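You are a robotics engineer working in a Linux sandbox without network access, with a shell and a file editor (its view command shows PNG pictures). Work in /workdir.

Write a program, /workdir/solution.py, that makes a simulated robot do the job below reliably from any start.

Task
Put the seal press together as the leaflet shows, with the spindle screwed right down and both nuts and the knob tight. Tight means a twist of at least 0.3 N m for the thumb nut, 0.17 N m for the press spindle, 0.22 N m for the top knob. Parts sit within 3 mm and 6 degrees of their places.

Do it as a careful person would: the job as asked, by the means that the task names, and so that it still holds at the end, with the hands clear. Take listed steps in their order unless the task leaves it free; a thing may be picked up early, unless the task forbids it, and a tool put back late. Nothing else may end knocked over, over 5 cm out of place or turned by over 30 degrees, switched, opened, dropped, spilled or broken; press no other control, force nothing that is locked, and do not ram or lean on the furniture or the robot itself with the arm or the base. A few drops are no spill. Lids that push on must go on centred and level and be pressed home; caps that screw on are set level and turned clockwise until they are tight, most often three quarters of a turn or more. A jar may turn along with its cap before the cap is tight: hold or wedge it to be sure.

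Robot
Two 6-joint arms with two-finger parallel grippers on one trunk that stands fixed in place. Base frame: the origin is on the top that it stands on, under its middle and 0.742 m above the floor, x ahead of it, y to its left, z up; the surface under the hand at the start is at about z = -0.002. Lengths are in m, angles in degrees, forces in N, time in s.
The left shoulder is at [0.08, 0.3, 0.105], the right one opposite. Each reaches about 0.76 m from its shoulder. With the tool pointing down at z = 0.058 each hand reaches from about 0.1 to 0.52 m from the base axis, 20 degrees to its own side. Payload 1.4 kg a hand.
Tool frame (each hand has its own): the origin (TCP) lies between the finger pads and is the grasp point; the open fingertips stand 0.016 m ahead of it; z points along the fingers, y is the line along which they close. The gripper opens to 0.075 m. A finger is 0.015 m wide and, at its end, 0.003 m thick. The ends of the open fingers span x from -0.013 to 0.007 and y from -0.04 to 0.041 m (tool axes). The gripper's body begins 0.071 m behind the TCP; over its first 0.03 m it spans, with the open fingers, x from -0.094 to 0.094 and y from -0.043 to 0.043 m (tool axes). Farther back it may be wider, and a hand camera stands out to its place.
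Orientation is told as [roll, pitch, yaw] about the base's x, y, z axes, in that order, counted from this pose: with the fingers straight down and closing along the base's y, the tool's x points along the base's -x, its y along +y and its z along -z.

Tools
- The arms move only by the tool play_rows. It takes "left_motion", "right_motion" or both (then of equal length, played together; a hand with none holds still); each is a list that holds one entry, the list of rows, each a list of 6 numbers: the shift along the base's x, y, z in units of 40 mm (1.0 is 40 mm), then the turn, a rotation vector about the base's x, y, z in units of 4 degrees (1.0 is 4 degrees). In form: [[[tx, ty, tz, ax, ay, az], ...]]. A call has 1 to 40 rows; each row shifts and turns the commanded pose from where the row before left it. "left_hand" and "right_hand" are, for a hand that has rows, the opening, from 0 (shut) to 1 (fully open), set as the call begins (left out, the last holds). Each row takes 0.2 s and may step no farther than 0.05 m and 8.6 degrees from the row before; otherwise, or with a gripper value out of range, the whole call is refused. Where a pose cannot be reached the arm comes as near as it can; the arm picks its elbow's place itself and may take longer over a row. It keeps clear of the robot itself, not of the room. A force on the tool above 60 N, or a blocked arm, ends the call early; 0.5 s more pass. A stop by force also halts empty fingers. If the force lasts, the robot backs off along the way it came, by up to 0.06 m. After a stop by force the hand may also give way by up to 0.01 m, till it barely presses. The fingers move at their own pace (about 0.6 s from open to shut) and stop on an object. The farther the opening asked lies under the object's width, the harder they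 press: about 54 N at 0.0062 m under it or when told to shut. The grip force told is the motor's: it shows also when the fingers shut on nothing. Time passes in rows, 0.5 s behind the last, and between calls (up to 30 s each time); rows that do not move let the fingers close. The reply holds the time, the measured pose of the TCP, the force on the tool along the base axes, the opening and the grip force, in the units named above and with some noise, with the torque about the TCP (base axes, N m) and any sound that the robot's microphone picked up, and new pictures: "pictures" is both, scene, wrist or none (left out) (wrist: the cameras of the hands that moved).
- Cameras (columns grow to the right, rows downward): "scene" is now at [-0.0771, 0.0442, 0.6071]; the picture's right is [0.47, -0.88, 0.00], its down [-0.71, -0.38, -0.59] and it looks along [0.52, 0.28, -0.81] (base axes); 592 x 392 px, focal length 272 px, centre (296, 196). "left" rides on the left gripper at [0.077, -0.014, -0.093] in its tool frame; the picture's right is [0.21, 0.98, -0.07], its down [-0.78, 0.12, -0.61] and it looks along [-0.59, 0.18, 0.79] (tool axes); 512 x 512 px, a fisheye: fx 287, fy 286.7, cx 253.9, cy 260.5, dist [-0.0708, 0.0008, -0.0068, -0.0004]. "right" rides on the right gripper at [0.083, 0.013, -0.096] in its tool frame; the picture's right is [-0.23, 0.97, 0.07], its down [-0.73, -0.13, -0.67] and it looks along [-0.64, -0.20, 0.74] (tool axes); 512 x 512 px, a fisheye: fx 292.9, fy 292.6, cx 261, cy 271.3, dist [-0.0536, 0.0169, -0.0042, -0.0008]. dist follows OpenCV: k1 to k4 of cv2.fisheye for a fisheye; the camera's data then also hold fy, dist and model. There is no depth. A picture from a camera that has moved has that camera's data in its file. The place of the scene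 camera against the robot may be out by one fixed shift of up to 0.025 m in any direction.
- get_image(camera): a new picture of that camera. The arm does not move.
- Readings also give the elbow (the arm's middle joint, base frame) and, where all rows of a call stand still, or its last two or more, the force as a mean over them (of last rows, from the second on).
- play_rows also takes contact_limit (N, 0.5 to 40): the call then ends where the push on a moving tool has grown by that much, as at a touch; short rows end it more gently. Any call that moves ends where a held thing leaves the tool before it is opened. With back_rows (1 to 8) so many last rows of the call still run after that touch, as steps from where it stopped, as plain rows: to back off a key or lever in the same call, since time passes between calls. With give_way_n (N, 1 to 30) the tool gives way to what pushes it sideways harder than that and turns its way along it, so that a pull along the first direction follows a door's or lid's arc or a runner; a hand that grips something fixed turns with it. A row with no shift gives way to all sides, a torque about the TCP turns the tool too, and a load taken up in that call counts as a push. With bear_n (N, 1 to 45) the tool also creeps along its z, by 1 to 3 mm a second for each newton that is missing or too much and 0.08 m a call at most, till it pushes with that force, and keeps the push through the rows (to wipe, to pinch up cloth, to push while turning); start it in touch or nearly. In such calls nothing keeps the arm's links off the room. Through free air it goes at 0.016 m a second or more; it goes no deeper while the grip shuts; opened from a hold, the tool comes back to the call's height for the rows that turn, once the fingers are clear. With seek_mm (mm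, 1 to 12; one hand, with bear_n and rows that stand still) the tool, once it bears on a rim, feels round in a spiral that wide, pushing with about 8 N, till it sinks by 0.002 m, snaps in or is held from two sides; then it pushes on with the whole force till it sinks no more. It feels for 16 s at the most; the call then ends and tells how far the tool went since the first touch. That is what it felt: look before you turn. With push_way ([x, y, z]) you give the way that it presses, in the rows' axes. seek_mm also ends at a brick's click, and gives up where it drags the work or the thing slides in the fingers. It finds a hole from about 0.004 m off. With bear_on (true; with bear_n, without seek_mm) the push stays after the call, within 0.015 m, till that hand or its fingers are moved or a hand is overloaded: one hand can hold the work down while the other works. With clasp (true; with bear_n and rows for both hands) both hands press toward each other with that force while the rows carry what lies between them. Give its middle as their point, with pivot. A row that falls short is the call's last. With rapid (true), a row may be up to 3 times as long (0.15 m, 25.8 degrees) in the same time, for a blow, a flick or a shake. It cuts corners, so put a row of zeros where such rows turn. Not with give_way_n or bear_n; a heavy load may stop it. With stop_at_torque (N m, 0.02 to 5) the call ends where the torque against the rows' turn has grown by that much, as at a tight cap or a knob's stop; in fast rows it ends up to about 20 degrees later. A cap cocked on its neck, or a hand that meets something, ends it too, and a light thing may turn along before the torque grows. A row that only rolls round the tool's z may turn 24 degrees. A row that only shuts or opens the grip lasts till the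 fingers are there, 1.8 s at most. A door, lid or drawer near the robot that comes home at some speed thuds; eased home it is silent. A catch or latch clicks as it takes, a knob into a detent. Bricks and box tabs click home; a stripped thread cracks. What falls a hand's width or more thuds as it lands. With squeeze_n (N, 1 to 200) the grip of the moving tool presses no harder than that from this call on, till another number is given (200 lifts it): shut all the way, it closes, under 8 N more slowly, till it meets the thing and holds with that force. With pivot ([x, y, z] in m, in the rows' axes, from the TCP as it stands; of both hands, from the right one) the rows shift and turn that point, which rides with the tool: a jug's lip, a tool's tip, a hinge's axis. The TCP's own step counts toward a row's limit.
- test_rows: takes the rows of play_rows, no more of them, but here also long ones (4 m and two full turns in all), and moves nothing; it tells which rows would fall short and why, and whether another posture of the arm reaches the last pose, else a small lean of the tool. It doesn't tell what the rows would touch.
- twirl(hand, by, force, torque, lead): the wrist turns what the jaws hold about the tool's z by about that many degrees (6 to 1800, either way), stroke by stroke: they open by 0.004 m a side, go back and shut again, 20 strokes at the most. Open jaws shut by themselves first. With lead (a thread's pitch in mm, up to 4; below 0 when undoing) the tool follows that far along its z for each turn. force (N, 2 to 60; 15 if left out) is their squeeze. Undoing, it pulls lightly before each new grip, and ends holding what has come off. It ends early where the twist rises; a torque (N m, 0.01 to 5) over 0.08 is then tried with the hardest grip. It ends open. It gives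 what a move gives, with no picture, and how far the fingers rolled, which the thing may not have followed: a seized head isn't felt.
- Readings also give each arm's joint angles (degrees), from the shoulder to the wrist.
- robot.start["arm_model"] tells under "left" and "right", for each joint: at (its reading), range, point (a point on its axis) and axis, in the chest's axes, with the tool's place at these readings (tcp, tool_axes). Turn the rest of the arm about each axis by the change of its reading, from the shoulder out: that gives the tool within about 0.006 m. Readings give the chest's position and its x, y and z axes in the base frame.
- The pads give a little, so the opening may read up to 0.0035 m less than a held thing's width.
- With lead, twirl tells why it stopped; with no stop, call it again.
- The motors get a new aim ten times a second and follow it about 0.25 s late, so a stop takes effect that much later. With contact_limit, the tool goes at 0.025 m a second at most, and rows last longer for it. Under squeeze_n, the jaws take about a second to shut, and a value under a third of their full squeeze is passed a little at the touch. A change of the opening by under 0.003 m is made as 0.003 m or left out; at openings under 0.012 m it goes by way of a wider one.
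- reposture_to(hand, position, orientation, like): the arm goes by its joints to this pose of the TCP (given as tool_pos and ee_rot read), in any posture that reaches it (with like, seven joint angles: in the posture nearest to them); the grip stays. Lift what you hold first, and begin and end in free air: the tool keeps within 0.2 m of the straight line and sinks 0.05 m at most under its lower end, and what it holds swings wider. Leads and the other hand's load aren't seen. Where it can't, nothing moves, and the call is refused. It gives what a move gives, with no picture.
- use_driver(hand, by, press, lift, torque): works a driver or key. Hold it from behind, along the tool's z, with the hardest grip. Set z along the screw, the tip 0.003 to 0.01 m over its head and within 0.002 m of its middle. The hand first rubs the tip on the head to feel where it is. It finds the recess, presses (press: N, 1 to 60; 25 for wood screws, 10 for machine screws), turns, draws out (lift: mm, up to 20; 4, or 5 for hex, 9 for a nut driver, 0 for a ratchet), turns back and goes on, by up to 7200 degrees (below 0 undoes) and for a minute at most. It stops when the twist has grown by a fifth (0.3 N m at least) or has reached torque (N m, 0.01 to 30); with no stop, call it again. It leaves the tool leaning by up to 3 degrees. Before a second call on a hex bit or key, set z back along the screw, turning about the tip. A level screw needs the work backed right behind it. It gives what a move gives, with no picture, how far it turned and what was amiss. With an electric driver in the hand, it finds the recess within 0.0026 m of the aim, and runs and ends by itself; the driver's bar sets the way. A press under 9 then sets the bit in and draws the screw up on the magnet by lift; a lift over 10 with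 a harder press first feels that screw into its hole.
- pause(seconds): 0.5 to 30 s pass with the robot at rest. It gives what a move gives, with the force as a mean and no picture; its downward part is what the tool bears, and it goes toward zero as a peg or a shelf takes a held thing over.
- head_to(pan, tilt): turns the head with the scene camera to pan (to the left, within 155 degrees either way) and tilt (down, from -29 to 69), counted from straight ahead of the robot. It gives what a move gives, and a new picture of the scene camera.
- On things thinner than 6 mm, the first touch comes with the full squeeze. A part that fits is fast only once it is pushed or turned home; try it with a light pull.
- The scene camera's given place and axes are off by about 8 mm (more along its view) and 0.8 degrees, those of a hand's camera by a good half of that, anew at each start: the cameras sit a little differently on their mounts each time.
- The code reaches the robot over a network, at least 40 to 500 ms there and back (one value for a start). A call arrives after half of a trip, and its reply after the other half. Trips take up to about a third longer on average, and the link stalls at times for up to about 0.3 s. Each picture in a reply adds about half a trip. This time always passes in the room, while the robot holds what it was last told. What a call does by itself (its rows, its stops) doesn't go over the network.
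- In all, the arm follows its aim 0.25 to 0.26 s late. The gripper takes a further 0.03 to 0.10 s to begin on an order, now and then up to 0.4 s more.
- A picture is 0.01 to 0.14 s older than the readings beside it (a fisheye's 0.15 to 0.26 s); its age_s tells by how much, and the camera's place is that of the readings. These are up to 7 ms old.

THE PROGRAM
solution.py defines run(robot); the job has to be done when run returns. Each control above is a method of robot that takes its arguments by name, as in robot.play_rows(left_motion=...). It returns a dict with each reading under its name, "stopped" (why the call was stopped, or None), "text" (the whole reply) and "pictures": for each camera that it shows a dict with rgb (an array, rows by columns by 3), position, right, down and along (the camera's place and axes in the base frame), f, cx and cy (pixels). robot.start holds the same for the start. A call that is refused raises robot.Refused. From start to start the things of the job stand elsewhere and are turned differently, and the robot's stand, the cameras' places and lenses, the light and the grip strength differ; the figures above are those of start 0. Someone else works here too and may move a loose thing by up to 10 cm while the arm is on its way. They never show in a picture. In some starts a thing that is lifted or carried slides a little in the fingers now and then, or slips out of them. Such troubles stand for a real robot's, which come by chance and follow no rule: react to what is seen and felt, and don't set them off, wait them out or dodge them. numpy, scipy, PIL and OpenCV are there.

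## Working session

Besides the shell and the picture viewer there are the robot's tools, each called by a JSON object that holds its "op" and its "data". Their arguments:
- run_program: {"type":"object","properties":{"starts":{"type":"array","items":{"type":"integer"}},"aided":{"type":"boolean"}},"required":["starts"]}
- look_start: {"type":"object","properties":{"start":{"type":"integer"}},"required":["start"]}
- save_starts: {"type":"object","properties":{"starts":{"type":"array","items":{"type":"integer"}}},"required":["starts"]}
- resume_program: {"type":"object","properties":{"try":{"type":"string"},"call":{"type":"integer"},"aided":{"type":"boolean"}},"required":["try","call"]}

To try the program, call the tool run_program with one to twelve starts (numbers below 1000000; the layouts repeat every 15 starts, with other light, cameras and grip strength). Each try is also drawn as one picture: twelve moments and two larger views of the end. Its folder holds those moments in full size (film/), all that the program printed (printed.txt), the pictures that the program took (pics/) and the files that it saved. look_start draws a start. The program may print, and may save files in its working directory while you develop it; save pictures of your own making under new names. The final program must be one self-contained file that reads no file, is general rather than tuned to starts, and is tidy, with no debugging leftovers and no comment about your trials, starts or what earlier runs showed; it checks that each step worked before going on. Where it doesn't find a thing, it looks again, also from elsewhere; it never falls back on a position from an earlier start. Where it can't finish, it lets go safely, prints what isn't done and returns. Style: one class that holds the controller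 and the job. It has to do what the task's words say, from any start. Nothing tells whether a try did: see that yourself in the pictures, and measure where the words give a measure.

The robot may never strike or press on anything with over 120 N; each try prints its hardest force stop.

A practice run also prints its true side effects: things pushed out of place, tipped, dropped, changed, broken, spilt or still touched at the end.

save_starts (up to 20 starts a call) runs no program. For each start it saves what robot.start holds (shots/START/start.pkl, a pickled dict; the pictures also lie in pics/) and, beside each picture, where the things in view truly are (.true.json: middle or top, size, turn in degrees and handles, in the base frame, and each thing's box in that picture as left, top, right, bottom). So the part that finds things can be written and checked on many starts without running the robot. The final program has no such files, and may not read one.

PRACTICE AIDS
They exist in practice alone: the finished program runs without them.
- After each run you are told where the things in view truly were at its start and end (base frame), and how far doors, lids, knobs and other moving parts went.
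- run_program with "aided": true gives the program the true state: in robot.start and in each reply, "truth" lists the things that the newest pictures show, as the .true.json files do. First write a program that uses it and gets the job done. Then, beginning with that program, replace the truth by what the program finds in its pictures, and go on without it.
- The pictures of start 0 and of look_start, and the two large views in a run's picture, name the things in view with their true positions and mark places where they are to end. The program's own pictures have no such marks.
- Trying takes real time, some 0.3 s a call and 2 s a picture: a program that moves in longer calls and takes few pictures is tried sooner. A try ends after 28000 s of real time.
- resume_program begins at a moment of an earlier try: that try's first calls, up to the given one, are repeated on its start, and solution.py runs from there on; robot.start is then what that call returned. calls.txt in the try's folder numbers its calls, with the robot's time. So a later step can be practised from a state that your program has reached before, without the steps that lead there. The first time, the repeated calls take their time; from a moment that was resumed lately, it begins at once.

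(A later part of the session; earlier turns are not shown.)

View /workdir/start0/pics/000_scene.png

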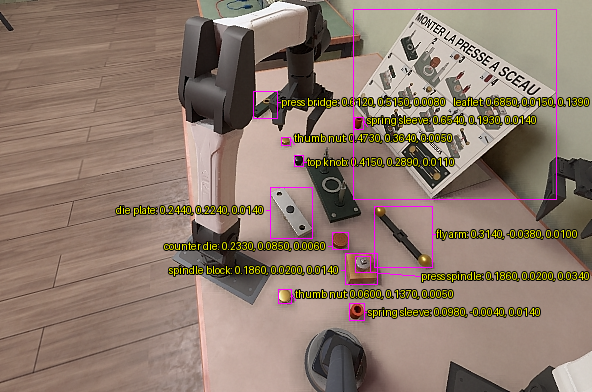

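```bash
cd /workdir && cat tools/fb.py tools/mont.py tools/zoom.py tools/tab.py tools/f3.py && python3 tools/tab.py 0 1 2 3 5 6 7 8 9 10 11 12 13 14
```

```text
from shapes import *
import json
par=dict(a=107,b=43,h=12,bx=96.7,by=31.6,bh=15,br=5.3,px=61,zt=104,zs=80,ro=27.6,ri=20.3,zr=18,rp=6.85,rs=3.9)
sh=mk_base(**par);out={}
for s in [0,1,2,3,5,6,7,8,9,10,11,12,13,14]:
    d=pickle.load(open(f'../shots/{s}/start.pkl','rb'));p=prep(d['pictures']['scene'])
    g=p['img'].mean(2);ring=(g>1.6*cv2.erode(g,np.ones((7,7))))&(cv2.medianBlur(g.astype(np.uint8),15)<70)
    best=None
    X,Y=np.meshgrid(np.arange(.2,.5,.003),np.arange(-.4,.4,.003));C=np.c_[X.ravel(),Y.ravel(),X.ravel()*0+.014];a=np.arange(16)*np.pi/8;U=np.c_[np.cos(a),np.sin(a),0*a];Ti=inv(cam_pose(p))
    f=lambda r:np.log(sample(g,proj(p,app(Ti,C[:,None]+r*U)))+10)
    sc=np.percentile(f(.024)-np.maximum(f(.014),f(.034)),30,axis=1);c=C[sc.argmax()]
    for yaw in range(0,180,12):
        m=fit(p,sh,Ti@pose(rz(np.radians(yaw)),c-[0,0,.018]),[.01,.01,.01,.003,.003,.2],(5,3,2))
        if best is None or m.score>best.score:best=m
    W=cam_pose(p)@best.T;out[s]=W;c=W[:3,3]
    print(s,c.round(3),round(np.degrees(np.arctan2(W[1,0],W[0,0]))),round(best.score,2),'rL %.2f rR %.2f'%(np.hypot(c[0]-.06,c[1]-.3),np.hypot(c[0]-.06,c[1]+.3)))
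pickle.dump(out,open('../tmp/bases.pkl','wb'))
import sys,pickle,cv2,numpy as np
def montage(ims,out,cols=3,scale=1.0):
    ims=[cv2.resize(i,None,fx=scale,fy=scale,interpolation=cv2.INTER_CUBIC if scale>=1 else cv2.INTER_AREA) for i in ims]
    H=max(i.shape[0] for i in ims);W=max(i.shape[1] for i in ims)
    ims=[cv2.copyMakeBorder(i,0,H-i.shape[0],0,W-i.shape[1],0) for i in ims]
    while len(ims)%cols: ims.append(ims[0]*0)
    cv2.imwrite(out,np.vstack([np.hstack(ims[i:i+cols]) for i in range(0,len(ims),cols)]))
if __name__=='__main__':
    L=pickle.load(open(sys.argv[1]+'/log.pkl','rb'));ims=[]
    for i in eval(sys.argv[2]):
        for c,p in L[i][2]['pictures'].items():
            im=np.ascontiguousarray(p['rgb'][...,::-1]);cv2.putText(im,f'{i}{c[0]}',(2,20),0,0.7,(0,255,255),2);ims.append(im)
    montage(ims,sys.argv[3],int(sys.argv[4]),float(sys.argv[5]))
import sys,pickle,cv2,numpy as np
from mont import montage
def crop(rgb,x,y,w,h,z,grid=20):
    im=cv2.resize(np.ascontiguousarray(rgb[y:y+h,x:x+w,::-1]),None,fx=z,fy=z,interpolation=cv2.INTER_CUBIC)
    im=(255*(im/255.)**0.7).astype(np.uint8)
    if grid:
      for u in range(-(-x//grid)*grid,x+w,grid):
        cv2.putText(im,str(u),(int((u-x+.5)*z)-10,10),0,0.35,(255,255,0),1)
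        for v in range(-(-y//grid)*grid,y+h,grid): cv2.circle(im,(int((u-x+.5)*z),int((v-y+.5)*z)),1,(255,255,0),-1)
      for v in range(-(-y//grid)*grid,y+h,grid): cv2.putText(im,str(v),(0,int((v-y+.5)*z)+4),0,0.35,(255,255,0),1)
    return im
import json,glob,sys,pickle,numpy as np
for s in sorted(int(p.split('/')[1]) for p in glob.glob('shots/*')):
    if len(sys.argv)>1 and str(s) not in sys.argv[1:]: continue
    seen={}
    for c in ['scene','left','right']:
        for t in json.load(open(f'shots/{s}/pics/000_{c}.true.json'))['things']:
            seen[(t['name'],tuple(t['centre']))]=t
    d=pickle.load(open(f'shots/{s}/start.pkl','rb'))
    print('== start',s,d['head pan, tilt'],d['left_tool_pos'],d['right_tool_pos'],d['pictures']['scene']['f'],d['pictures']['scene']['rgb'].shape)
    for k,t in sorted(seen.items()):
        c=np.array(t['centre'])
        print('  ',t['name'].ljust(14),t['centre'],t['size'],t['yaw'],t['tilt'],t['foot_top_z'],'rL %.2f rR %.2f'%(np.hypot(c[0]-.06,c[1]-.3),np.hypot(c[0]-.06,c[1]+.3)),{a:b for a,b in t.items() if a not in('name','centre','size','yaw','tilt','foot_top_z','box')})
from shapes import *
from mont import montage
import json
OFF={'004_start0':[0,.38,1,-4.8,.53,-1],'005_start14':[0,-.8,.25,5.4,1.2,1.05],'005_start29':[0,-.8,.25,5.4,1.2,1.05]}
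D=pickle.load(open('../tmp/base1.pkl','rb'))
V={n:[] for n in MK};ID={n:[] for n in MK};SH={n:MK[n][0](**MK[n][1]) for n in MK}
for run in OFF:
    L=pickle.load(open(f'../runs/{run}/log.pkl','rb'));k=.923 if run[2]=='4' else 1
    for h in('left','right'):
        K=Kin(L[0][2],h);fm=fingers(L,h)
        for i in range(1,42):
            if i>=len(L) or h not in L[i][2]['pictures'] or L[i][2][h+'_grip_width']<.07:continue
            r=L[i][2];p=prep(r['pictures'][h]);q=joints(r,h);F=K.fk(q)
            if h=='left':E=K.fk(q+np.radians(OFF[run]))[:3,:3]@F[:3,:3].T
            else:
                o=[(cam_pose(L[d[2]][2]['pictures'][h])@T)[:3,2] for d,T,H in D if d[:2]==(run,h)];E=rv(np.cross(np.median(o,0),[0,0,1]))
            C=pose(E@F[:3,:3],F[:3,3])@inv(F)@cam_pose(p);free=p['free']*(1-fm)
            for t in r['truth']:
                n=t['name']
                if n not in MK:continue
                R=rz(np.radians(t['yaw']));rng=np.random.default_rng(0);best=None
                X=app(inv(C),t['centre']);uv=proj(p,X)
                if np.linalg.norm(X)>.25 or not(0<uv.min() and uv.max()<511 and free[int(uv[1]),int(uv[0])]):continue
                for tr in range(60 if t['tilt'] else 14):
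                    if t['tilt']==90:R=rz(rng.uniform(0,7))@rv([np.pi/2,0,0])
                    T0=inv(C)@pose(R,t['centre']);T0[:3,3]/=k;T0=nudge(T0,np.r_[0,0,-MK[n][3]/2e3,0,0,0]);sg=[.01]*3+([.2,.2,.5] if t['tilt'] else [.005,.005,.05])
                    m=fit(p,SH[n],nudge(T0,np.r_[rng.normal(0,.006,3),0,0,0]),sg,(14,10,6,4,3),free,T0)
                    if m and(best is None or m.score>best.score):best=m;pr=T0
                if best and best.score>.6:V[n].append([p,best.T,free,sg,pr]);ID[n].append((run,h,i,t,k))
ims=[];out=[]
for n in MK:
    print(n,len(V[n]));mk,par,fix,H=MK[n]
    par,ms=fit_shape(mk,par,V[n],[k for k in par if k not in fix.split()],8)
    out+=[(n,d,m.T,m.H,m.score) for d,m in zip(ID[n],ms)]
    o=np.argsort([m.T[2,3]+.1*abs(unit(m.T[:3,3])@m.T[:3,2]) for m in ms])[:2]
    for j in o:
        im=draw(V[n][j][0],[ms[j]],4,pad=8);s=300/max(im.shape[:2]);ims.append(cv2.resize(im,None,fx=s,fy=s,interpolation=cv2.INTER_AREA))
montage(ims,'../tmp/a.png',6);pickle.dump(out,open('../tmp/parts1.pkl','wb'))
== start 0 [28.0, 54.1] [0.3993, 0.2962, 0.1299] [0.3997, -0.2965, 0.1307] 272.1 (392, 592, 3)
   counter die    [0.233, 0.085, 0.006] [0.037, 0.037, 0.017] -48.0 0 [-0.002, 0.014] rL 0.28 rR 0.42 {}
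   die plate      [0.244, 0.224, 0.014] [0.144, 0.039, 0.031] 58.0 0 [-0.002, 0.029] rL 0.20 rR 0.56 {}
   fly arm        [0.314, -0.038, 0.01] [0.179, 0.028, 0.025] -122.0 0 [-0.002, 0.023] rL 0.42 rR 0.36 {}
   leaflet        [0.685, 0.015, 0.139] [0.445, 0.204, 0.281] -132.0 0 [-0.002, 0.279] rL 0.69 rR 0.70 {}
   press bridge   [0.612, 0.515, 0.008] [0.144, 0.033, 0.02] 173.0 0 [-0.002, 0.018] rL 0.59 rR 0.98 {}
   press spindle  [0.186, 0.02, 0.034] [0.029, 0.029, 0.062] -139.0 0 [0.003, 0.064] rL 0.31 rR 0.34 {}
   spindle block  [0.186, 0.02, 0.014] [0.056, 0.056, 0.032] -150.0 0 [-0.002, 0.03] rL 0.31 rR 0.34 {}
   spring sleeve  [0.098, -0.004, 0.014] [0.023, 0.023, 0.031] 104.0 0 [-0.002, 0.029] rL 0.31 rR 0.30 {}
   spring sleeve  [0.654, 0.193, 0.014] [0.023, 0.023, 0.031] -17.0 0 [-0.002, 0.029] rL 0.60 rR 0.77 {}
   thumb nut      [0.06, 0.137, 0.005] [0.025, 0.025, 0.015] 29.0 0 [-0.002, 0.013] rL 0.16 rR 0.44 {}
   thumb nut      [0.473, 0.364, 0.005] [0.025, 0.025, 0.015] 141.0 0 [-0.002, 0.013] rL 0.42 rR 0.78 {}
   top knob       [0.415, 0.289, 0.011] [0.027, 0.027, 0.026] 62.0 0 [-0.002, 0.024] rL 0.36 rR 0.69 {}
== start 1 [-11.9, 59.4] [0.3083, 0.2962, 0.1295] [0.3992, -0.2971, 0.1307] 287.2 (392, 592, 3)
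   counter die    [0.079, 0.157, 0.009] [0.043, 0.043, 0.019] 40.0 0 [-0.001, 0.018] rL 0.14 rR 0.46 {}
   die plate      [0.686, -0.294, 0.017] [0.166, 0.045, 0.036] 41.0 0 [-0.001, 0.035] rL 0.86 rR 0.63 {}
   fly arm        [0.318, -0.29, 0.013] [0.206, 0.032, 0.029] -78.0 0 [-0.001, 0.028] rL 0.64 rR 0.26 {}
   leaflet        [0.59, 0.079, 0.141] [0.451, 0.207, 0.285] -45.0 0 [-0.001, 0.284] rL 0.57 rR 0.65 {}
   press bridge   [0.246, 0.065, 0.011] [0.166, 0.038, 0.023] -41.0 0 [-0.001, 0.023] rL 0.30 rR 0.41 {}
   press spindle  [0.519, -0.103, 0.016] [0.033, 0.033, 0.071] -153.0 90 [-0.001, 0.033] rL 0.61 rR 0.50 {}
   spindle block  [0.556, -0.268, 0.018] [0.064, 0.064, 0.037] -26.0 0 [-0.001, 0.036] rL 0.75 rR 0.50 {}
   spring sleeve  [0.189, -0.006, 0.017] [0.027, 0.027, 0.036] 43.0 0 [-0.001, 0.035] rL 0.33 rR 0.32 {}
   spring sleeve  [0.565, -0.179, 0.017] [0.027, 0.027, 0.036] 21.0 0 [-0.001, 0.035] rL 0.70 rR 0.52 {}
   thumb nut      [0.469, -0.275, 0.008] [0.029, 0.029, 0.017] -36.0 0 [-0.001, 0.016] rL 0.71 rR 0.41 {}
   thumb nut      [0.516, -0.345, 0.008] [0.029, 0.029, 0.017] -39.0 0 [-0.001, 0.016] rL 0.79 rR 0.46 {}
   top knob       [0.198, -0.162, 0.014] [0.031, 0.031, 0.03] -78.0 0 [-0.001, 0.029] rL 0.48 rR 0.20 {}
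== start 2 [-6.7, 63.4] [0.3993, 0.2965, 0.1313] [0.3994, -0.2973, 0.1307] 303.5 (392, 592, 3)
   counter die    [0.285, -0.45, 0.0] [0.039, 0.039, 0.018] -60.0 0 [-0.009, 0.009] rL 0.78 rR 0.27 {}
   die plate      [0.205, 0.199, 0.008] [0.152, 0.041, 0.033] -66.0 0 [-0.009, 0.024] rL 0.18 rR 0.52 {}
   fly arm        [0.435, -0.304, 0.004] [0.189, 0.029, 0.026] -74.0 0 [-0.009, 0.018] rL 0.71 rR 0.38 {}
   leaflet        [0.59, -0.272, 0.126] [0.426, 0.195, 0.269] -86.0 0 [-0.009, 0.26] rL 0.78 rR 0.53 {}
   press bridge   [0.407, 0.152, 0.002] [0.152, 0.035, 0.021] 68.0 0 [-0.009, 0.013] rL 0.38 rR 0.57 {}
   press spindle  [0.275, -0.291, 0.006] [0.03, 0.03, 0.065] 162.0 90 [-0.009, 0.022] rL 0.63 rR 0.22 {}
   spindle block  [0.322, -0.36, 0.008] [0.058, 0.058, 0.034] -39.0 0 [-0.009, 0.025] rL 0.71 rR 0.27 {}
   spring sleeve  [0.129, 0.124, 0.008] [0.024, 0.024, 0.033] 12.0 0 [-0.009, 0.024] rL 0.19 rR 0.43 {}
   spring sleeve  [0.202, -0.15, 0.008] [0.024, 0.024, 0.033] 24.0 0 [-0.009, 0.024] rL 0.47 rR 0.21 {}
   thumb nut      [0.182, -0.206, -0.001] [0.027, 0.027, 0.016] -84.0 0 [-0.009, 0.007] rL 0.52 rR 0.15 {}
   thumb nut      [0.217, -0.393, -0.001] [0.027, 0.027, 0.016] -99.0 0 [-0.009, 0.007] rL 0.71 rR 0.18 {}
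   top knob       [0.329, -0.026, 0.005] [0.028, 0.028, 0.027] 150.0 0 [-0.009, 0.019] rL 0.42 rR 0.38 {}
== start 3 [-4.4, 60.0] [0.3993, 0.2966, 0.1299] [0.399, -0.2968, 0.1304] 282.5 (392, 592, 3)
   counter die    [0.211, -0.237, 0.007] [0.041, 0.041, 0.019] -135.0 0 [-0.003, 0.016] rL 0.56 rR 0.16 {}
   die plate      [0.43, -0.106, 0.015] [0.161, 0.043, 0.035] -154.0 1 [-0.004, 0.035] rL 0.55 rR 0.42 {}
   fly arm        [0.49, -0.261, 0.011] [0.201, 0.031, 0.028] -96.0 0 [-0.003, 0.025] rL 0.71 rR 0.43 {}
   leaflet        [0.622, -0.007, 0.122] [0.396, 0.181, 0.25] -84.0 0 [-0.003, 0.247] rL 0.64 rR 0.63 {}
   press bridge   [0.222, 0.254, 0.009] [0.161, 0.037, 0.023] -57.0 0 [-0.003, 0.02] rL 0.17 rR 0.58 {}
   press spindle  [0.327, -0.386, 0.013] [0.032, 0.032, 0.069] 143.0 90 [-0.003, 0.03] rL 0.74 rR 0.28 {}
   spindle block  [0.37, -0.282, 0.015] [0.062, 0.062, 0.036] -81.0 0 [-0.003, 0.033] rL 0.66 rR 0.31 {}
   spring sleeve  [0.163, 0.009, 0.015] [0.026, 0.026, 0.035] -61.0 0 [-0.003, 0.032] rL 0.31 rR 0.33 {}
   spring sleeve  [0.346, -0.497, 0.015] [0.026, 0.026, 0.035] 87.0 0 [-0.003, 0.032] rL 0.85 rR 0.35 {}
   thumb nut      [0.191, -0.397, 0.006] [0.028, 0.028, 0.017] -86.0 0 [-0.003, 0.014] rL 0.71 rR 0.16 {}
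   thumb nut      [0.314, 0.162, 0.006] [0.028, 0.028, 0.017] -79.0 0 [-0.003, 0.014] rL 0.29 rR 0.53 {}
   top knob       [0.086, 0.015, 0.012] [0.03, 0.03, 0.029] 138.0 0 [-0.003, 0.026] rL 0.29 rR 0.32 {}
== start 5 [10.9, 51.5] [0.308, 0.2965, 0.145] [0.3995, -0.2965, 0.1306] 264.1 (392, 592, 3)
   counter die    [0.387, -0.062, 0.003] [0.04, 0.04, 0.018] 96.0 0 [-0.006, 0.012] rL 0.49 rR 0.40 {}
   die plate      [0.212, -0.172, 0.011] [0.155, 0.042, 0.034] -55.0 0 [-0.006, 0.028] rL 0.50 rR 0.20 {}
   fly arm        [0.516, -0.134, 0.008] [0.192, 0.03, 0.027] -43.0 0 [-0.006, 0.021] rL 0.63 rR 0.49 {}
   leaflet        [0.54, 0.13, 0.121] [0.4, 0.183, 0.253] -52.0 0 [-0.006, 0.247] rL 0.51 rR 0.64 {}
   press bridge   [0.235, 0.207, 0.005] [0.155, 0.036, 0.022] 44.0 0 [-0.006, 0.016] rL 0.20 rR 0.54 {}
   press spindle  [0.446, -0.263, 0.033] [0.031, 0.031, 0.066] 62.0 0 [0.0, 0.066] rL 0.68 rR 0.39 {}
   spindle block  [0.446, -0.263, 0.012] [0.059, 0.059, 0.035] -39.0 0 [-0.006, 0.029] rL 0.68 rR 0.39 {}
   spring sleeve  [0.348, 0.103, 0.011] [0.025, 0.025, 0.034] 4.0 0 [-0.006, 0.028] rL 0.35 rR 0.50 {}
   spring sleeve  [0.611, -0.351, 0.011] [0.025, 0.025, 0.034] 87.0 0 [-0.006, 0.028] rL 0.85 rR 0.55 {}
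   thumb nut      [0.353, -0.292, 0.002] [0.027, 0.027, 0.016] -6.0 0 [-0.006, 0.01] rL 0.66 rR 0.29 {}
   thumb nut      [0.408, -0.155, 0.002] [0.027, 0.027, 0.016] -49.0 0 [-0.006, 0.01] rL 0.57 rR 0.38 {}
   top knob       [0.239, 0.016, 0.008] [0.029, 0.029, 0.028] 142.0 0 [-0.006, 0.022] rL 0.34 rR 0.36 {}
== start 6 [21.5, 54.2] [0.3996, 0.2967, 0.1301] [0.3992, -0.2965, 0.131] 280.4 (392, 592, 3)
   counter die    [0.391, 0.502, 0.002] [0.038, 0.038, 0.017] -108.0 0 [-0.007, 0.01] rL 0.39 rR 0.87 {}
   die plate      [0.119, 0.528, 0.009] [0.149, 0.04, 0.032] 140.0 0 [-0.007, 0.025] rL 0.24 rR 0.83 {}
   fly arm        [0.37, 0.152, 0.006] [0.185, 0.028, 0.026] 125.0 0 [-0.007, 0.019] rL 0.34 rR 0.55 {}
   leaflet        [0.599, 0.12, 0.135] [0.449, 0.206, 0.283] -88.0 0 [-0.007, 0.276] rL 0.57 rR 0.68 {}
   press bridge   [0.198, 0.405, 0.004] [0.149, 0.034, 0.021] 167.0 0 [-0.007, 0.014] rL 0.17 rR 0.72 {}
   press spindle  [0.325, -0.035, 0.03] [0.03, 0.03, 0.063] -30.0 0 [-0.002, 0.062] rL 0.43 rR 0.37 {}
   spindle block  [0.325, -0.035, 0.01] [0.057, 0.057, 0.033] -55.0 0 [-0.007, 0.026] rL 0.43 rR 0.37 {}
   spring sleeve  [0.128, 0.117, 0.009] [0.024, 0.024, 0.032] 46.0 0 [-0.007, 0.026] rL 0.20 rR 0.42 {}
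   spring sleeve  [0.246, -0.142, 0.009] [0.024, 0.024, 0.032] 171.0 0 [-0.007, 0.026] rL 0.48 rR 0.24 {}
   thumb nut      [0.132, -0.017, 0.001] [0.026, 0.026, 0.015] -54.0 0 [-0.007, 0.008] rL 0.33 rR 0.29 {}
   thumb nut      [0.246, 0.011, 0.001] [0.026, 0.026, 0.015] 98.0 0 [-0.007, 0.008] rL 0.34 rR 0.36 {}
   top knob       [0.396, 0.306, 0.006] [0.028, 0.028, 0.027] 93.0 0 [-0.007, 0.02] rL 0.34 rR 0.69 {}
== start 7 [-2.5, 53.2] [0.3993, 0.2964, 0.12] [0.3991, -0.2969, 0.1301] 242.3 (392, 592, 3)
   counter die    [0.469, -0.339, 0.007] [0.041, 0.041, 0.018] -168.0 0 [-0.002, 0.016] rL 0.76 rR 0.41 {}
   die plate      [0.148, 0.004, 0.015] [0.159, 0.043, 0.035] -56.0 0 [-0.002, 0.032] rL 0.31 rR 0.32 {}
   fly arm        [0.27, -0.292, 0.011] [0.198, 0.03, 0.028] -52.0 0 [-0.002, 0.025] rL 0.63 rR 0.21 {}
   leaflet        [0.62, 0.058, 0.126] [0.406, 0.186, 0.256] -46.0 0 [-0.002, 0.254] rL 0.61 rR 0.66 {}
   press bridge   [0.224, 0.128, 0.009] [0.159, 0.037, 0.022] -61.0 0 [-0.002, 0.02] rL 0.24 rR 0.46 {}
   press spindle  [0.537, -0.175, 0.014] [0.032, 0.032, 0.068] -16.0 90 [-0.003, 0.03] rL 0.67 rR 0.49 {}
   spindle block  [0.505, -0.255, 0.016] [0.061, 0.061, 0.036] -47.0 0 [-0.002, 0.033] rL 0.71 rR 0.45 {}
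   spring sleeve  [0.114, -0.125, 0.015] [0.026, 0.026, 0.035] 160.0 0 [-0.002, 0.032] rL 0.43 rR 0.18 {}
   spring sleeve  [0.714, -0.287, 0.015] [0.026, 0.026, 0.035] -159.0 0 [-0.002, 0.032] rL 0.88 rR 0.65 {}
   thumb nut      [0.295, -0.194, 0.006] [0.028, 0.028, 0.016] -138.0 0 [-0.002, 0.014] rL 0.55 rR 0.26 {}
   thumb nut      [0.449, -0.117, 0.006] [0.028, 0.028, 0.016] 138.0 0 [-0.002, 0.014] rL 0.57 rR 0.43 {}
   top knob       [0.324, -0.031, 0.012] [0.03, 0.03, 0.029] 123.0 0 [-0.002, 0.026] rL 0.42 rR 0.38 {}
== start 8 [-20.4, 54.7] [0.3082, 0.2964, 0.1297] [0.3999, -0.2966, 0.1305] 231.5 (392, 592, 3)
   counter die    [0.62, -0.306, -0.001] [0.037, 0.037, 0.017] 92.0 0 [-0.009, 0.008] rL 0.83 rR 0.56 {}
   die plate      [0.255, 0.071, 0.007] [0.144, 0.039, 0.031] 94.0 0 [-0.009, 0.022] rL 0.30 rR 0.42 {}
   fly arm        [0.64, -0.176, 0.003] [0.179, 0.028, 0.025] 127.0 0 [-0.009, 0.016] rL 0.75 rR 0.59 {}
   leaflet        [0.581, 0.097, 0.123] [0.419, 0.192, 0.264] -42.0 0 [-0.009, 0.255] rL 0.56 rR 0.66 {}
   press bridge   [0.412, -0.039, 0.001] [0.144, 0.033, 0.02] 21.0 0 [-0.009, 0.011] rL 0.49 rR 0.44 {}
   press spindle  [0.487, -0.093, 0.027] [0.029, 0.029, 0.062] 66.0 0 [-0.004, 0.058] rL 0.58 rR 0.47 {}
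   spindle block  [0.487, -0.093, 0.007] [0.055, 0.055, 0.032] -25.0 0 [-0.009, 0.023] rL 0.58 rR 0.47 {}
   spring sleeve  [0.172, -0.124, 0.007] [0.023, 0.023, 0.031] -172.0 0 [-0.009, 0.022] rL 0.44 rR 0.21 {}
   spring sleeve  [0.237, 0.183, 0.007] [0.023, 0.023, 0.031] -78.0 0 [-0.009, 0.022] rL 0.21 rR 0.51 {}
   thumb nut      [0.333, -0.333, -0.002] [0.025, 0.025, 0.015] 118.0 0 [-0.009, 0.006] rL 0.69 rR 0.27 {}
   thumb nut      [0.36, -0.267, -0.002] [0.025, 0.025, 0.015] 170.0 0 [-0.009, 0.006] rL 0.64 rR 0.30 {}
   top knob       [0.252, -0.24, 0.004] [0.027, 0.027, 0.026] 144.0 0 [-0.009, 0.017] rL 0.57 rR 0.20 {}
== start 9 [30.1, 59.8] [0.3999, 0.2963, 0.1302] [0.3888, -0.2189, 0.1304] 243.7 (392, 592, 3)
   counter die    [0.137, 0.217, 0.001] [0.041, 0.041, 0.018] -115.0 0 [-0.008, 0.01] rL 0.11 rR 0.52 {}
   die plate      [0.363, 0.521, 0.009] [0.159, 0.043, 0.035] -5.0 0 [-0.008, 0.026] rL 0.38 rR 0.88 {}
   fly arm        [0.181, 0.356, 0.006] [0.197, 0.03, 0.027] -49.0 0 [-0.008, 0.019] rL 0.13 rR 0.67 {}
   leaflet        [0.537, 0.022, 0.115] [0.391, 0.179, 0.247] -137.0 0 [-0.008, 0.239] rL 0.55 rR 0.58 {}
   press bridge   [0.672, 0.302, 0.003] [0.159, 0.037, 0.022] 101.0 0 [-0.008, 0.014] rL 0.61 rR 0.86 {}
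   press spindle  [0.394, 0.113, 0.008] [0.032, 0.032, 0.068] 157.0 90 [-0.008, 0.024] rL 0.38 rR 0.53 {}
   spindle block  [0.209, 0.074, 0.01] [0.061, 0.061, 0.036] -145.0 0 [-0.008, 0.027] rL 0.27 rR 0.40 {}
   spring sleeve  [0.178, -0.019, 0.009] [0.025, 0.025, 0.035] 123.0 0 [-0.008, 0.026] rL 0.34 rR 0.30 {}
   spring sleeve  [0.322, 0.116, 0.009] [0.025, 0.025, 0.035] -2.0 0 [-0.008, 0.026] rL 0.32 rR 0.49 {}
   thumb nut      [0.128, 0.07, 0.0] [0.028, 0.028, 0.016] -145.0 0 [-0.008, 0.008] rL 0.24 rR 0.38 {}
   thumb nut      [0.297, 0.418, 0.0] [0.028, 0.028, 0.016] 141.0 0 [-0.008, 0.008] rL 0.26 rR 0.76 {}
   top knob       [0.439, 0.325, 0.006] [0.03, 0.03, 0.028] 68.0 0 [-0.008, 0.02] rL 0.38 rR 0.73 {}
== start 10 [12.2, 56.9] [0.1875, 0.6259, 0.1175] [0.308, -0.2971, 0.1304] 247.8 (392, 592, 3)
   counter die    [0.096, 0.003, 0.005] [0.04, 0.04, 0.018] -123.0 0 [-0.004, 0.014] rL 0.30 rR 0.31 {}
   die plate      [0.517, 0.397, 0.013] [0.156, 0.042, 0.034] 158.0 0 [-0.004, 0.03] rL 0.47 rR 0.83 {}
   fly arm        [0.205, -0.097, 0.009] [0.194, 0.03, 0.027] 61.0 0 [-0.004, 0.023] rL 0.42 rR 0.25 {}
   leaflet        [0.596, 0.014, 0.139] [0.453, 0.208, 0.286] -135.0 0 [-0.004, 0.282] rL 0.61 rR 0.62 {}
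   press bridge   [0.4, 0.494, 0.007] [0.156, 0.036, 0.022] -173.0 0 [-0.004, 0.018] rL 0.39 rR 0.86 {}
   press spindle  [0.316, 0.027, 0.034] [0.031, 0.031, 0.066] -170.0 0 [0.001, 0.068] rL 0.37 rR 0.42 {}
   spindle block  [0.316, 0.027, 0.013] [0.06, 0.06, 0.035] -156.0 0 [-0.004, 0.031] rL 0.37 rR 0.42 {}
   spring sleeve  [0.167, 0.353, 0.013] [0.025, 0.025, 0.034] -7.0 0 [-0.004, 0.03] rL 0.12 rR 0.66 {}
   spring sleeve  [0.654, 0.269, 0.013] [0.025, 0.025, 0.034] 40.0 0 [-0.004, 0.03] rL 0.59 rR 0.82 {}
   thumb nut      [0.091, 0.115, 0.004] [0.027, 0.027, 0.016] -99.0 0 [-0.004, 0.012] rL 0.19 rR 0.42 {}
   thumb nut      [0.17, 0.127, 0.004] [0.027, 0.027, 0.016] 145.0 0 [-0.004, 0.012] rL 0.21 rR 0.44 {}
   top knob       [0.255, 0.252, 0.01] [0.029, 0.029, 0.028] 85.0 0 [-0.004, 0.024] rL 0.20 rR 0.59 {}
== start 11 [-10.4, 59.5] [0.3083, 0.2965, 0.1479] [0.3995, -0.2972, 0.1305] 301.0 (392, 592, 3)
   counter die    [0.524, -0.326, 0.009] [0.042, 0.042, 0.019] 15.0 0 [0.0, 0.019] rL 0.78 rR 0.46 {}
   die plate      [0.308, 0.097, 0.017] [0.163, 0.044, 0.035] 152.0 0 [0.0, 0.035] rL 0.32 rR 0.47 {}
   fly arm        [0.468, -0.057, 0.014] [0.202, 0.031, 0.028] 168.0 0 [0.0, 0.028] rL 0.54 rR 0.47 {}
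   leaflet        [0.553, 0.114, 0.134] [0.424, 0.194, 0.268] -42.0 0 [0.0, 0.268] rL 0.53 rR 0.64 {}
   press bridge   [0.115, -0.135, 0.011] [0.163, 0.038, 0.023] 148.0 0 [0.0, 0.023] rL 0.44 rR 0.17 {}
   press spindle  [0.596, -0.141, 0.016] [0.033, 0.033, 0.069] 15.0 90 [-0.001, 0.033] rL 0.69 rR 0.56 {}
   spindle block  [0.494, -0.224, 0.018] [0.063, 0.063, 0.037] -17.0 180 [0.0, 0.036] rL 0.68 rR 0.44 {}
   spring sleeve  [0.133, -0.016, 0.017] [0.026, 0.026, 0.035] 29.0 0 [0.0, 0.035] rL 0.32 rR 0.29 {}
   spring sleeve  [0.669, -0.254, 0.017] [0.026, 0.026, 0.035] 30.0 0 [0.0, 0.035] rL 0.82 rR 0.61 {}
   thumb nut      [0.192, 0.053, 0.008] [0.028, 0.028, 0.017] 45.0 0 [0.0, 0.016] rL 0.28 rR 0.38 {}
   thumb nut      [0.571, -0.267, 0.008] [0.028, 0.028, 0.017] -21.0 0 [0.0, 0.016] rL 0.76 rR 0.51 {}
   top knob       [0.246, 0.244, 0.014] [0.03, 0.03, 0.029] -96.0 0 [0.0, 0.029] rL 0.19 rR 0.57 {}
== start 12 [-26.3, 60.3] [0.3996, 0.2965, 0.1111] [0.3995, -0.2964, 0.1306] 300.6 (392, 592, 3)
   counter die    [0.521, -0.504, 0.005] [0.039, 0.039, 0.018] 30.0 0 [-0.004, 0.014] rL 0.93 rR 0.50 {}
   die plate      [0.448, -0.115, 0.013] [0.154, 0.041, 0.034] -54.0 0 [-0.004, 0.03] rL 0.57 rR 0.43 {}
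   fly arm        [0.738, -0.32, 0.01] [0.191, 0.029, 0.027] -104.0 0 [-0.004, 0.023] rL 0.92 rR 0.68 {}
   leaflet        [0.587, -0.007, 0.133] [0.434, 0.199, 0.274] -54.0 0 [-0.004, 0.27] rL 0.61 rR 0.60 {}
   press bridge   [0.165, -0.096, 0.007] [0.154, 0.035, 0.022] -152.0 0 [-0.004, 0.018] rL 0.41 rR 0.23 {}
   press spindle  [0.508, -0.401, 0.011] [0.031, 0.031, 0.066] -78.0 90 [-0.006, 0.029] rL 0.83 rR 0.46 {}
   spindle block  [0.535, -0.349, 0.014] [0.059, 0.059, 0.035] -69.0 0 [-0.004, 0.031] rL 0.80 rR 0.48 {}
   spring sleeve  [0.174, 0.084, 0.013] [0.025, 0.025, 0.034] -28.0 0 [-0.004, 0.03] rL 0.24 rR 0.40 {}
   thumb nut      [0.07, 0.048, 0.004] [0.027, 0.027, 0.016] -2.0 0 [-0.004, 0.012] rL 0.25 rR 0.35 {}
   thumb nut      [0.258, -0.364, 0.004] [0.027, 0.027, 0.016] 70.0 0 [-0.004, 0.012] rL 0.69 rR 0.21 {}
   top knob       [0.256, 0.004, 0.01] [0.029, 0.029, 0.028] 149.0 0 [-0.004, 0.024] rL 0.36 rR 0.36 {}
== start 13 [-15.8, 55.7] [0.3995, 0.2966, 0.1301] [0.3992, -0.2968, 0.1307] 269.1 (392, 592, 3)
   counter die    [0.11, 0.085, 0.006] [0.04, 0.04, 0.018] -139.0 0 [-0.003, 0.015] rL 0.22 rR 0.39 {}
   die plate      [0.497, -0.27, 0.014] [0.156, 0.042, 0.034] -88.0 0 [-0.003, 0.031] rL 0.72 rR 0.44 {}
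   fly arm        [0.421, -0.078, 0.011] [0.194, 0.03, 0.027] 57.0 0 [-0.003, 0.024] rL 0.52 rR 0.42 {}
   leaflet        [0.654, -0.142, 0.133] [0.431, 0.198, 0.272] -85.0 0 [-0.003, 0.27] rL 0.74 rR 0.61 {}
   press bridge   [0.316, 0.217, 0.008] [0.156, 0.036, 0.022] -145.0 0 [-0.003, 0.019] rL 0.27 rR 0.58 {}
   press spindle  [0.411, -0.215, 0.013] [0.031, 0.031, 0.067] 3.0 90 [-0.003, 0.029] rL 0.62 rR 0.36 {}
   spindle block  [0.348, -0.308, 0.015] [0.06, 0.06, 0.035] 36.0 180 [-0.003, 0.032] rL 0.67 rR 0.29 {}
   spring sleeve  [0.07, -0.089, 0.014] [0.025, 0.025, 0.034] 166.0 0 [-0.003, 0.031] rL 0.39 rR 0.21 {}
   spring sleeve  [0.486, -0.433, 0.014] [0.025, 0.025, 0.034] 65.0 0 [-0.003, 0.031] rL 0.85 rR 0.45 {}
   thumb nut      [0.262, -0.279, 0.005] [0.027, 0.027, 0.016] -168.0 0 [-0.003, 0.013] rL 0.61 rR 0.20 {}
   thumb nut      [0.33, -0.388, 0.005] [0.027, 0.027, 0.016] -103.0 0 [-0.003, 0.013] rL 0.74 rR 0.28 {}
   top knob       [0.204, -0.08, 0.011] [0.029, 0.029, 0.028] -142.0 0 [-0.003, 0.025] rL 0.41 rR 0.26 {}
== start 14 [23.7, 56.9] [0.3996, 0.2965, 0.115] [0.3088, -0.2962, 0.1808] 256.6 (392, 592, 3)
   counter die    [0.171, 0.14, 0.003] [0.04, 0.04, 0.018] -99.0 0 [-0.006, 0.012] rL 0.19 rR 0.45 {}
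   die plate      [0.555, 0.245, 0.011] [0.156, 0.042, 0.034] -116.0 0 [-0.006, 0.028] rL 0.50 rR 0.74 {}
   fly arm        [0.221, -0.136, 0.007] [0.194, 0.03, 0.027] -145.0 0 [-0.006, 0.021] rL 0.46 rR 0.23 {}
   leaflet        [0.543, -0.081, 0.134] [0.443, 0.203, 0.28] -139.0 0 [-0.006, 0.273] rL 0.62 rR 0.53 {}
   press bridge   [0.404, 0.475, 0.005] [0.156, 0.036, 0.022] 44.0 0 [-0.006, 0.016] rL 0.39 rR 0.85 {}
   press spindle  [0.275, 0.027, 0.009] [0.031, 0.031, 0.067] -110.0 90 [-0.013, 0.032] rL 0.35 rR 0.39 {}
   spindle block  [0.185, 0.001, 0.011] [0.06, 0.06, 0.035] -92.0 0 [-0.006, 0.029] rL 0.32 rR 0.33 {}
   spring sleeve  [0.069, -0.088, 0.011] [0.025, 0.025, 0.034] -91.0 0 [-0.006, 0.028] rL 0.39 rR 0.21 {}
   spring sleeve  [0.386, -0.004, 0.011] [0.025, 0.025, 0.034] 90.0 0 [-0.006, 0.028] rL 0.45 rR 0.44 {}
   thumb nut      [0.07, 0.127, 0.002] [0.027, 0.027, 0.016] -120.0 0 [-0.006, 0.01] rL 0.17 rR 0.43 {}
   thumb nut      [0.475, 0.094, 0.002] [0.027, 0.027, 0.016] -92.0 0 [-0.006, 0.01] rL 0.46 rR 0.57 {}
   top knob       [0.412, 0.295, 0.008] [0.029, 0.029, 0.028] -52.0 0 [-0.006, 0.022] rL 0.35 rR 0.69 {}
```

```bash
cd /workdir && python3 -c "
import pickle
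d=pickle.load(open('shots/0/start.pkl','rb'))
for k,v in d.items():
    if k=='pictures':
        for c,p in v.items(): print(c,{a:(b if a!='rgb' else b.shape) for a,b in p.items()})
    else: print(k,v)
"; cat shots/0/pics/*scene.true.json | head -c 1500
```

```text
stopped None
text time: 0.0
left_tool_pos: [0.3993, 0.2962, 0.1299]
left_ee_rot: [-0.6, -0.4, 0.4]
left_force: [-1.6, -0.2, -0.4]
left_ft_torque: [-0.02, 0.01, -0.02]
left_grip_width: 0.075
left_grip_force: 0.1
left_joint angles: [0.3, 24.8, 0.0, 73.1, 81.7, 89.4, 0.7]
left_elbow: [0.191, 0.2991, 0.3449]
right_tool_pos: [0.3997, -0.2965, 0.1307]
right_ee_rot: [0.5, -0.4, -0.6]
right_force: [-0.5, -0.1, 0.3]
right_ft_torque: [-0.01, -0.01, 0.01]
right_grip_width: 0.075
right_grip_force: 0.0
right_joint angles: [0.3, 24.8, 0.0, 72.9, 81.8, 89.5, 0.8]
right_elbow: [0.191, -0.2991, 0.3449]
chest position: [-0.0001, 0.0001, 0.1049]
chest axes: [[1.0, 0.0, 0.0], [0.0, 1.0, 0.0], [0.0, 0.0, 1.0]]
head pan, tilt: [28.0, 54.1]
time 0.0
left_tool_pos [0.3993, 0.2962, 0.1299]
left_ee_rot [-0.6, -0.4, 0.4]
left_force [-1.6, -0.2, -0.4]
left_ft_torque [-0.02, 0.01, -0.02]
left_grip_width 0.075
left_grip_force 0.1
left_joint angles [0.3, 24.8, 0.0, 73.1, 81.7, 89.4, 0.7]
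left_elbow [0.191, 0.2991, 0.3449]
right_tool_pos [0.3997, -0.2965, 0.1307]
right_ee_rot [0.5, -0.4, -0.6]
right_force [-0.5, -0.1, 0.3]
right_ft_torque [-0.01, -0.01, 0.01]
right_grip_width 0.075
right_grip_force 0.0
right_joint angles [0.3, 24.8, 0.0, 72.9, 81.8, 89.5, 0.8]
right_elbow [0.191, -0.2991, 0.3449]
chest position [-0.0001, 0.0001, 0.1049]
chest axes [[1.0, 0.0, 0.0], [0.0, 1.0, 0.0], [0.0, 0.0, 1.0]]
head pan, tilt [28.0, 54.1]
scene {'position': array([-0.0771,  0.0442,  0.6071]), 'right': array([ 0.4699, -0.8827,  0.    ]), 'down': array([-0.7146, -0.3804, -0.587 ]), 'along': array([ 0.5182,  0.2759, -0.8096]), 'f': 272.1, 'cx': 296.0, 'cy': 196.0, 'age_s': 0.029, 'rgb': (392, 592, 3)}
right {'position': array([ 0.3157, -0.2847,  0.2273]), 'right': array([ 0.2373,  0.9696, -0.0591]), 'down': array([ 0.7294, -0.1376,  0.6701]), 'along': array([ 0.6416, -0.2021, -0.7399]), 'f': 292.9, 'cx': 261.0, 'cy': 271.3, 'fy': 292.6, 'dist': array([-0.0536,  0.0169, -0.0042, -0.0008]), 'model': 'fisheye', 'age_s': 0.204, 'rgb': (512, 512, 3)}
left {'position': array([0.3216, 0.2831, 0.222 ]), 'right': array([-0.2169,  0.9744,  0.058 ]), 'down': array([0.7757, 0.136 , 0.6162]), 'along': array([ 0.5926,  0.1786, -0.7854]), 'f': 287.0, 'cx': 253.9, 'cy': 260.5, 'fy': 286.7, 'dist': array([-0.0708,  0.0008, -0.0068, -0.0004]), 'model': 'fisheye', 'age_s': 0.244, 'rgb': (512, 512, 3)}
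arm_model {'left': {'at': [0.29, 24.78, 0.0, 73.11, 81.69, 89.4, 0.73], 'range': [[-148.0, 173.0], [-88.0, 118.0], [0.0, 0.0], [2.0, 175.0], [-88.0, 88.0], [2.0, 178.0], [-118.0, 118.0]], 'point': [[0.06, 0.3, -0.0409], [0.08, 0.2999, 0.0], [0.08, 0.2999, 0.0], [0.1907, 0.2993, 0.2397], [0.4416, 0.2981, 0.2655], [0.4816, 0.2979, 0.1918], [0.4424, 0.2977, 0.1562]], 'axis': [[0.0, 0.0, -1.0], [0.005, 1.0, 0.0], [0.0, 0.0, 0.0], [0.005, 1.0, 0.0], [0.005, 1.0, 0.0], [1.0, -0.005, 0.0073], [-0.0072, 0.0105, 0.9999]], 'slides': [False, False, False, False, False, False, False], 'tcp': [0.3993, 0.296, 0.0249], 'tool_axes': [[-0.9999, -0.0077, -0.0071], [-0.0076, 0.9999, -0.0106], [0.0072, -0.0105, -0.9999]]}, 'right': {'at': [0.27, 24.83, 0.0, 72.88, 81.85, 89.53, 0.83], 'range': [[-148.0, 173.0], [-88.0, 118.0], [0.0, 0.0], [2.0, 175.0], [-88.0, 88.0], [2.0, 178.0], [-118.0, 118.0]], 'point': [[0.06, -0.3, -0.0409], [0.08, -0.2999, 0.0], [0.08, -0.2999, 0.0], [0.1909, -0.2994, 0.2396], [0.4417, -0.2982, 0.2662], [0.4818, -0.298, 0.1925], [0.4425, -0.2979, 0.1569]], 'axis': [[0.0, 0.0, 1.0], [-0.0047, 1.0, 0.0], [0.0, 0.0, 0.0], [-0.0047, 1.0, 0.0], [-0.0047, 1.0, 0.0], [-1.0, -0.0047, -0.0078], [0.0077, 0.0083, -0.9999]], 'slides': [False, False, False, False, False, False, False], 'tcp': [0.3995, -0.2964, 0.0256], 'tool_axes': [[-0.9999, 0.0097, -0.0076], [0.0096, 0.9999, 0.0084], [0.0077, 0.0083, -0.9999]]}}
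{"time_s": 0.0, "things": [{"name": "counter die", "centre": [0.233, 0.085, 0.006], "size": [0.037, 0.037, 0.017], "yaw": -48.0, "tilt": 0, "foot_top_z": [-0.002, 0.014], "box": [332, 232, 348, 249]}, {"name": "spring sleeve", "centre": [0.654, 0.193, 0.014], "size": [0.023, 0.023, 0.031], "yaw": -17.0, "tilt": 0, "foot_top_z": [-0.002, 0.029], "box": [354, 117, 363, 129]}, {"name": "spring sleeve", "centre": [0.098, -0.004, 0.014], "size": [0.023, 0.023, 0.031], "yaw": 104.0, "tilt": 0, "foot_top_z": [-0.002, 0.029], "box": [349, 303, 364, 320]}, {"name": "die plate", "centre": [0.244, 0.224, 0.014], "size": [0.144, 0.039, 0.031], "yaw": 58.0, "tilt": 0, "foot_top_z": [-0.002, 0.029], "box": [270, 187, 312, 238]}, {"name": "press bridge", "centre": [0.612, 0.515, 0.008], "size": [0.144, 0.033, 0.02], "yaw": 173.0, "tilt": 0, "foot_top_z": [-0.002, 0.018], "box": [253, 91, 277, 118]}, {"name": "fly arm", "centre": [0.314, -0.038, 0.01], "size": [0.179, 0.028, 0.025], "yaw": -122.0, "tilt": 0, "foot_top_z": [-0.002, 0.023], "box": [374, 206, 432, 267]}, {"name": "thumb nut", "centre": [0.473, 0.364, 0.005], "size": [0.025, 0.025, 0.015], "yaw": 141.0, "tilt": 0, "foot_top_z": [-0.002, 0.013], "box": [281, 137, 290, 145]}, {"name": "thumb nut", "centre": [0.06, 0.137, 0.005], "size": [0.025, 0.025, 0.015], "yaw": 29.0, "tilt": 0, "foot_top_z": [-0.002, 0.013], "box": [278, 289, 291, 303]}, {"name": "press spindle", "centre": [0.186, 0.02, 0.034], "size": [0.029, 0.029, 0.062], 
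```

```bash
cd /workdir && python3 tools/mont.py runs/005_start14 "[11,14,18,20,22,25,33,37,38]" tmp/a.png 3 1
```

```text
(no output)
```

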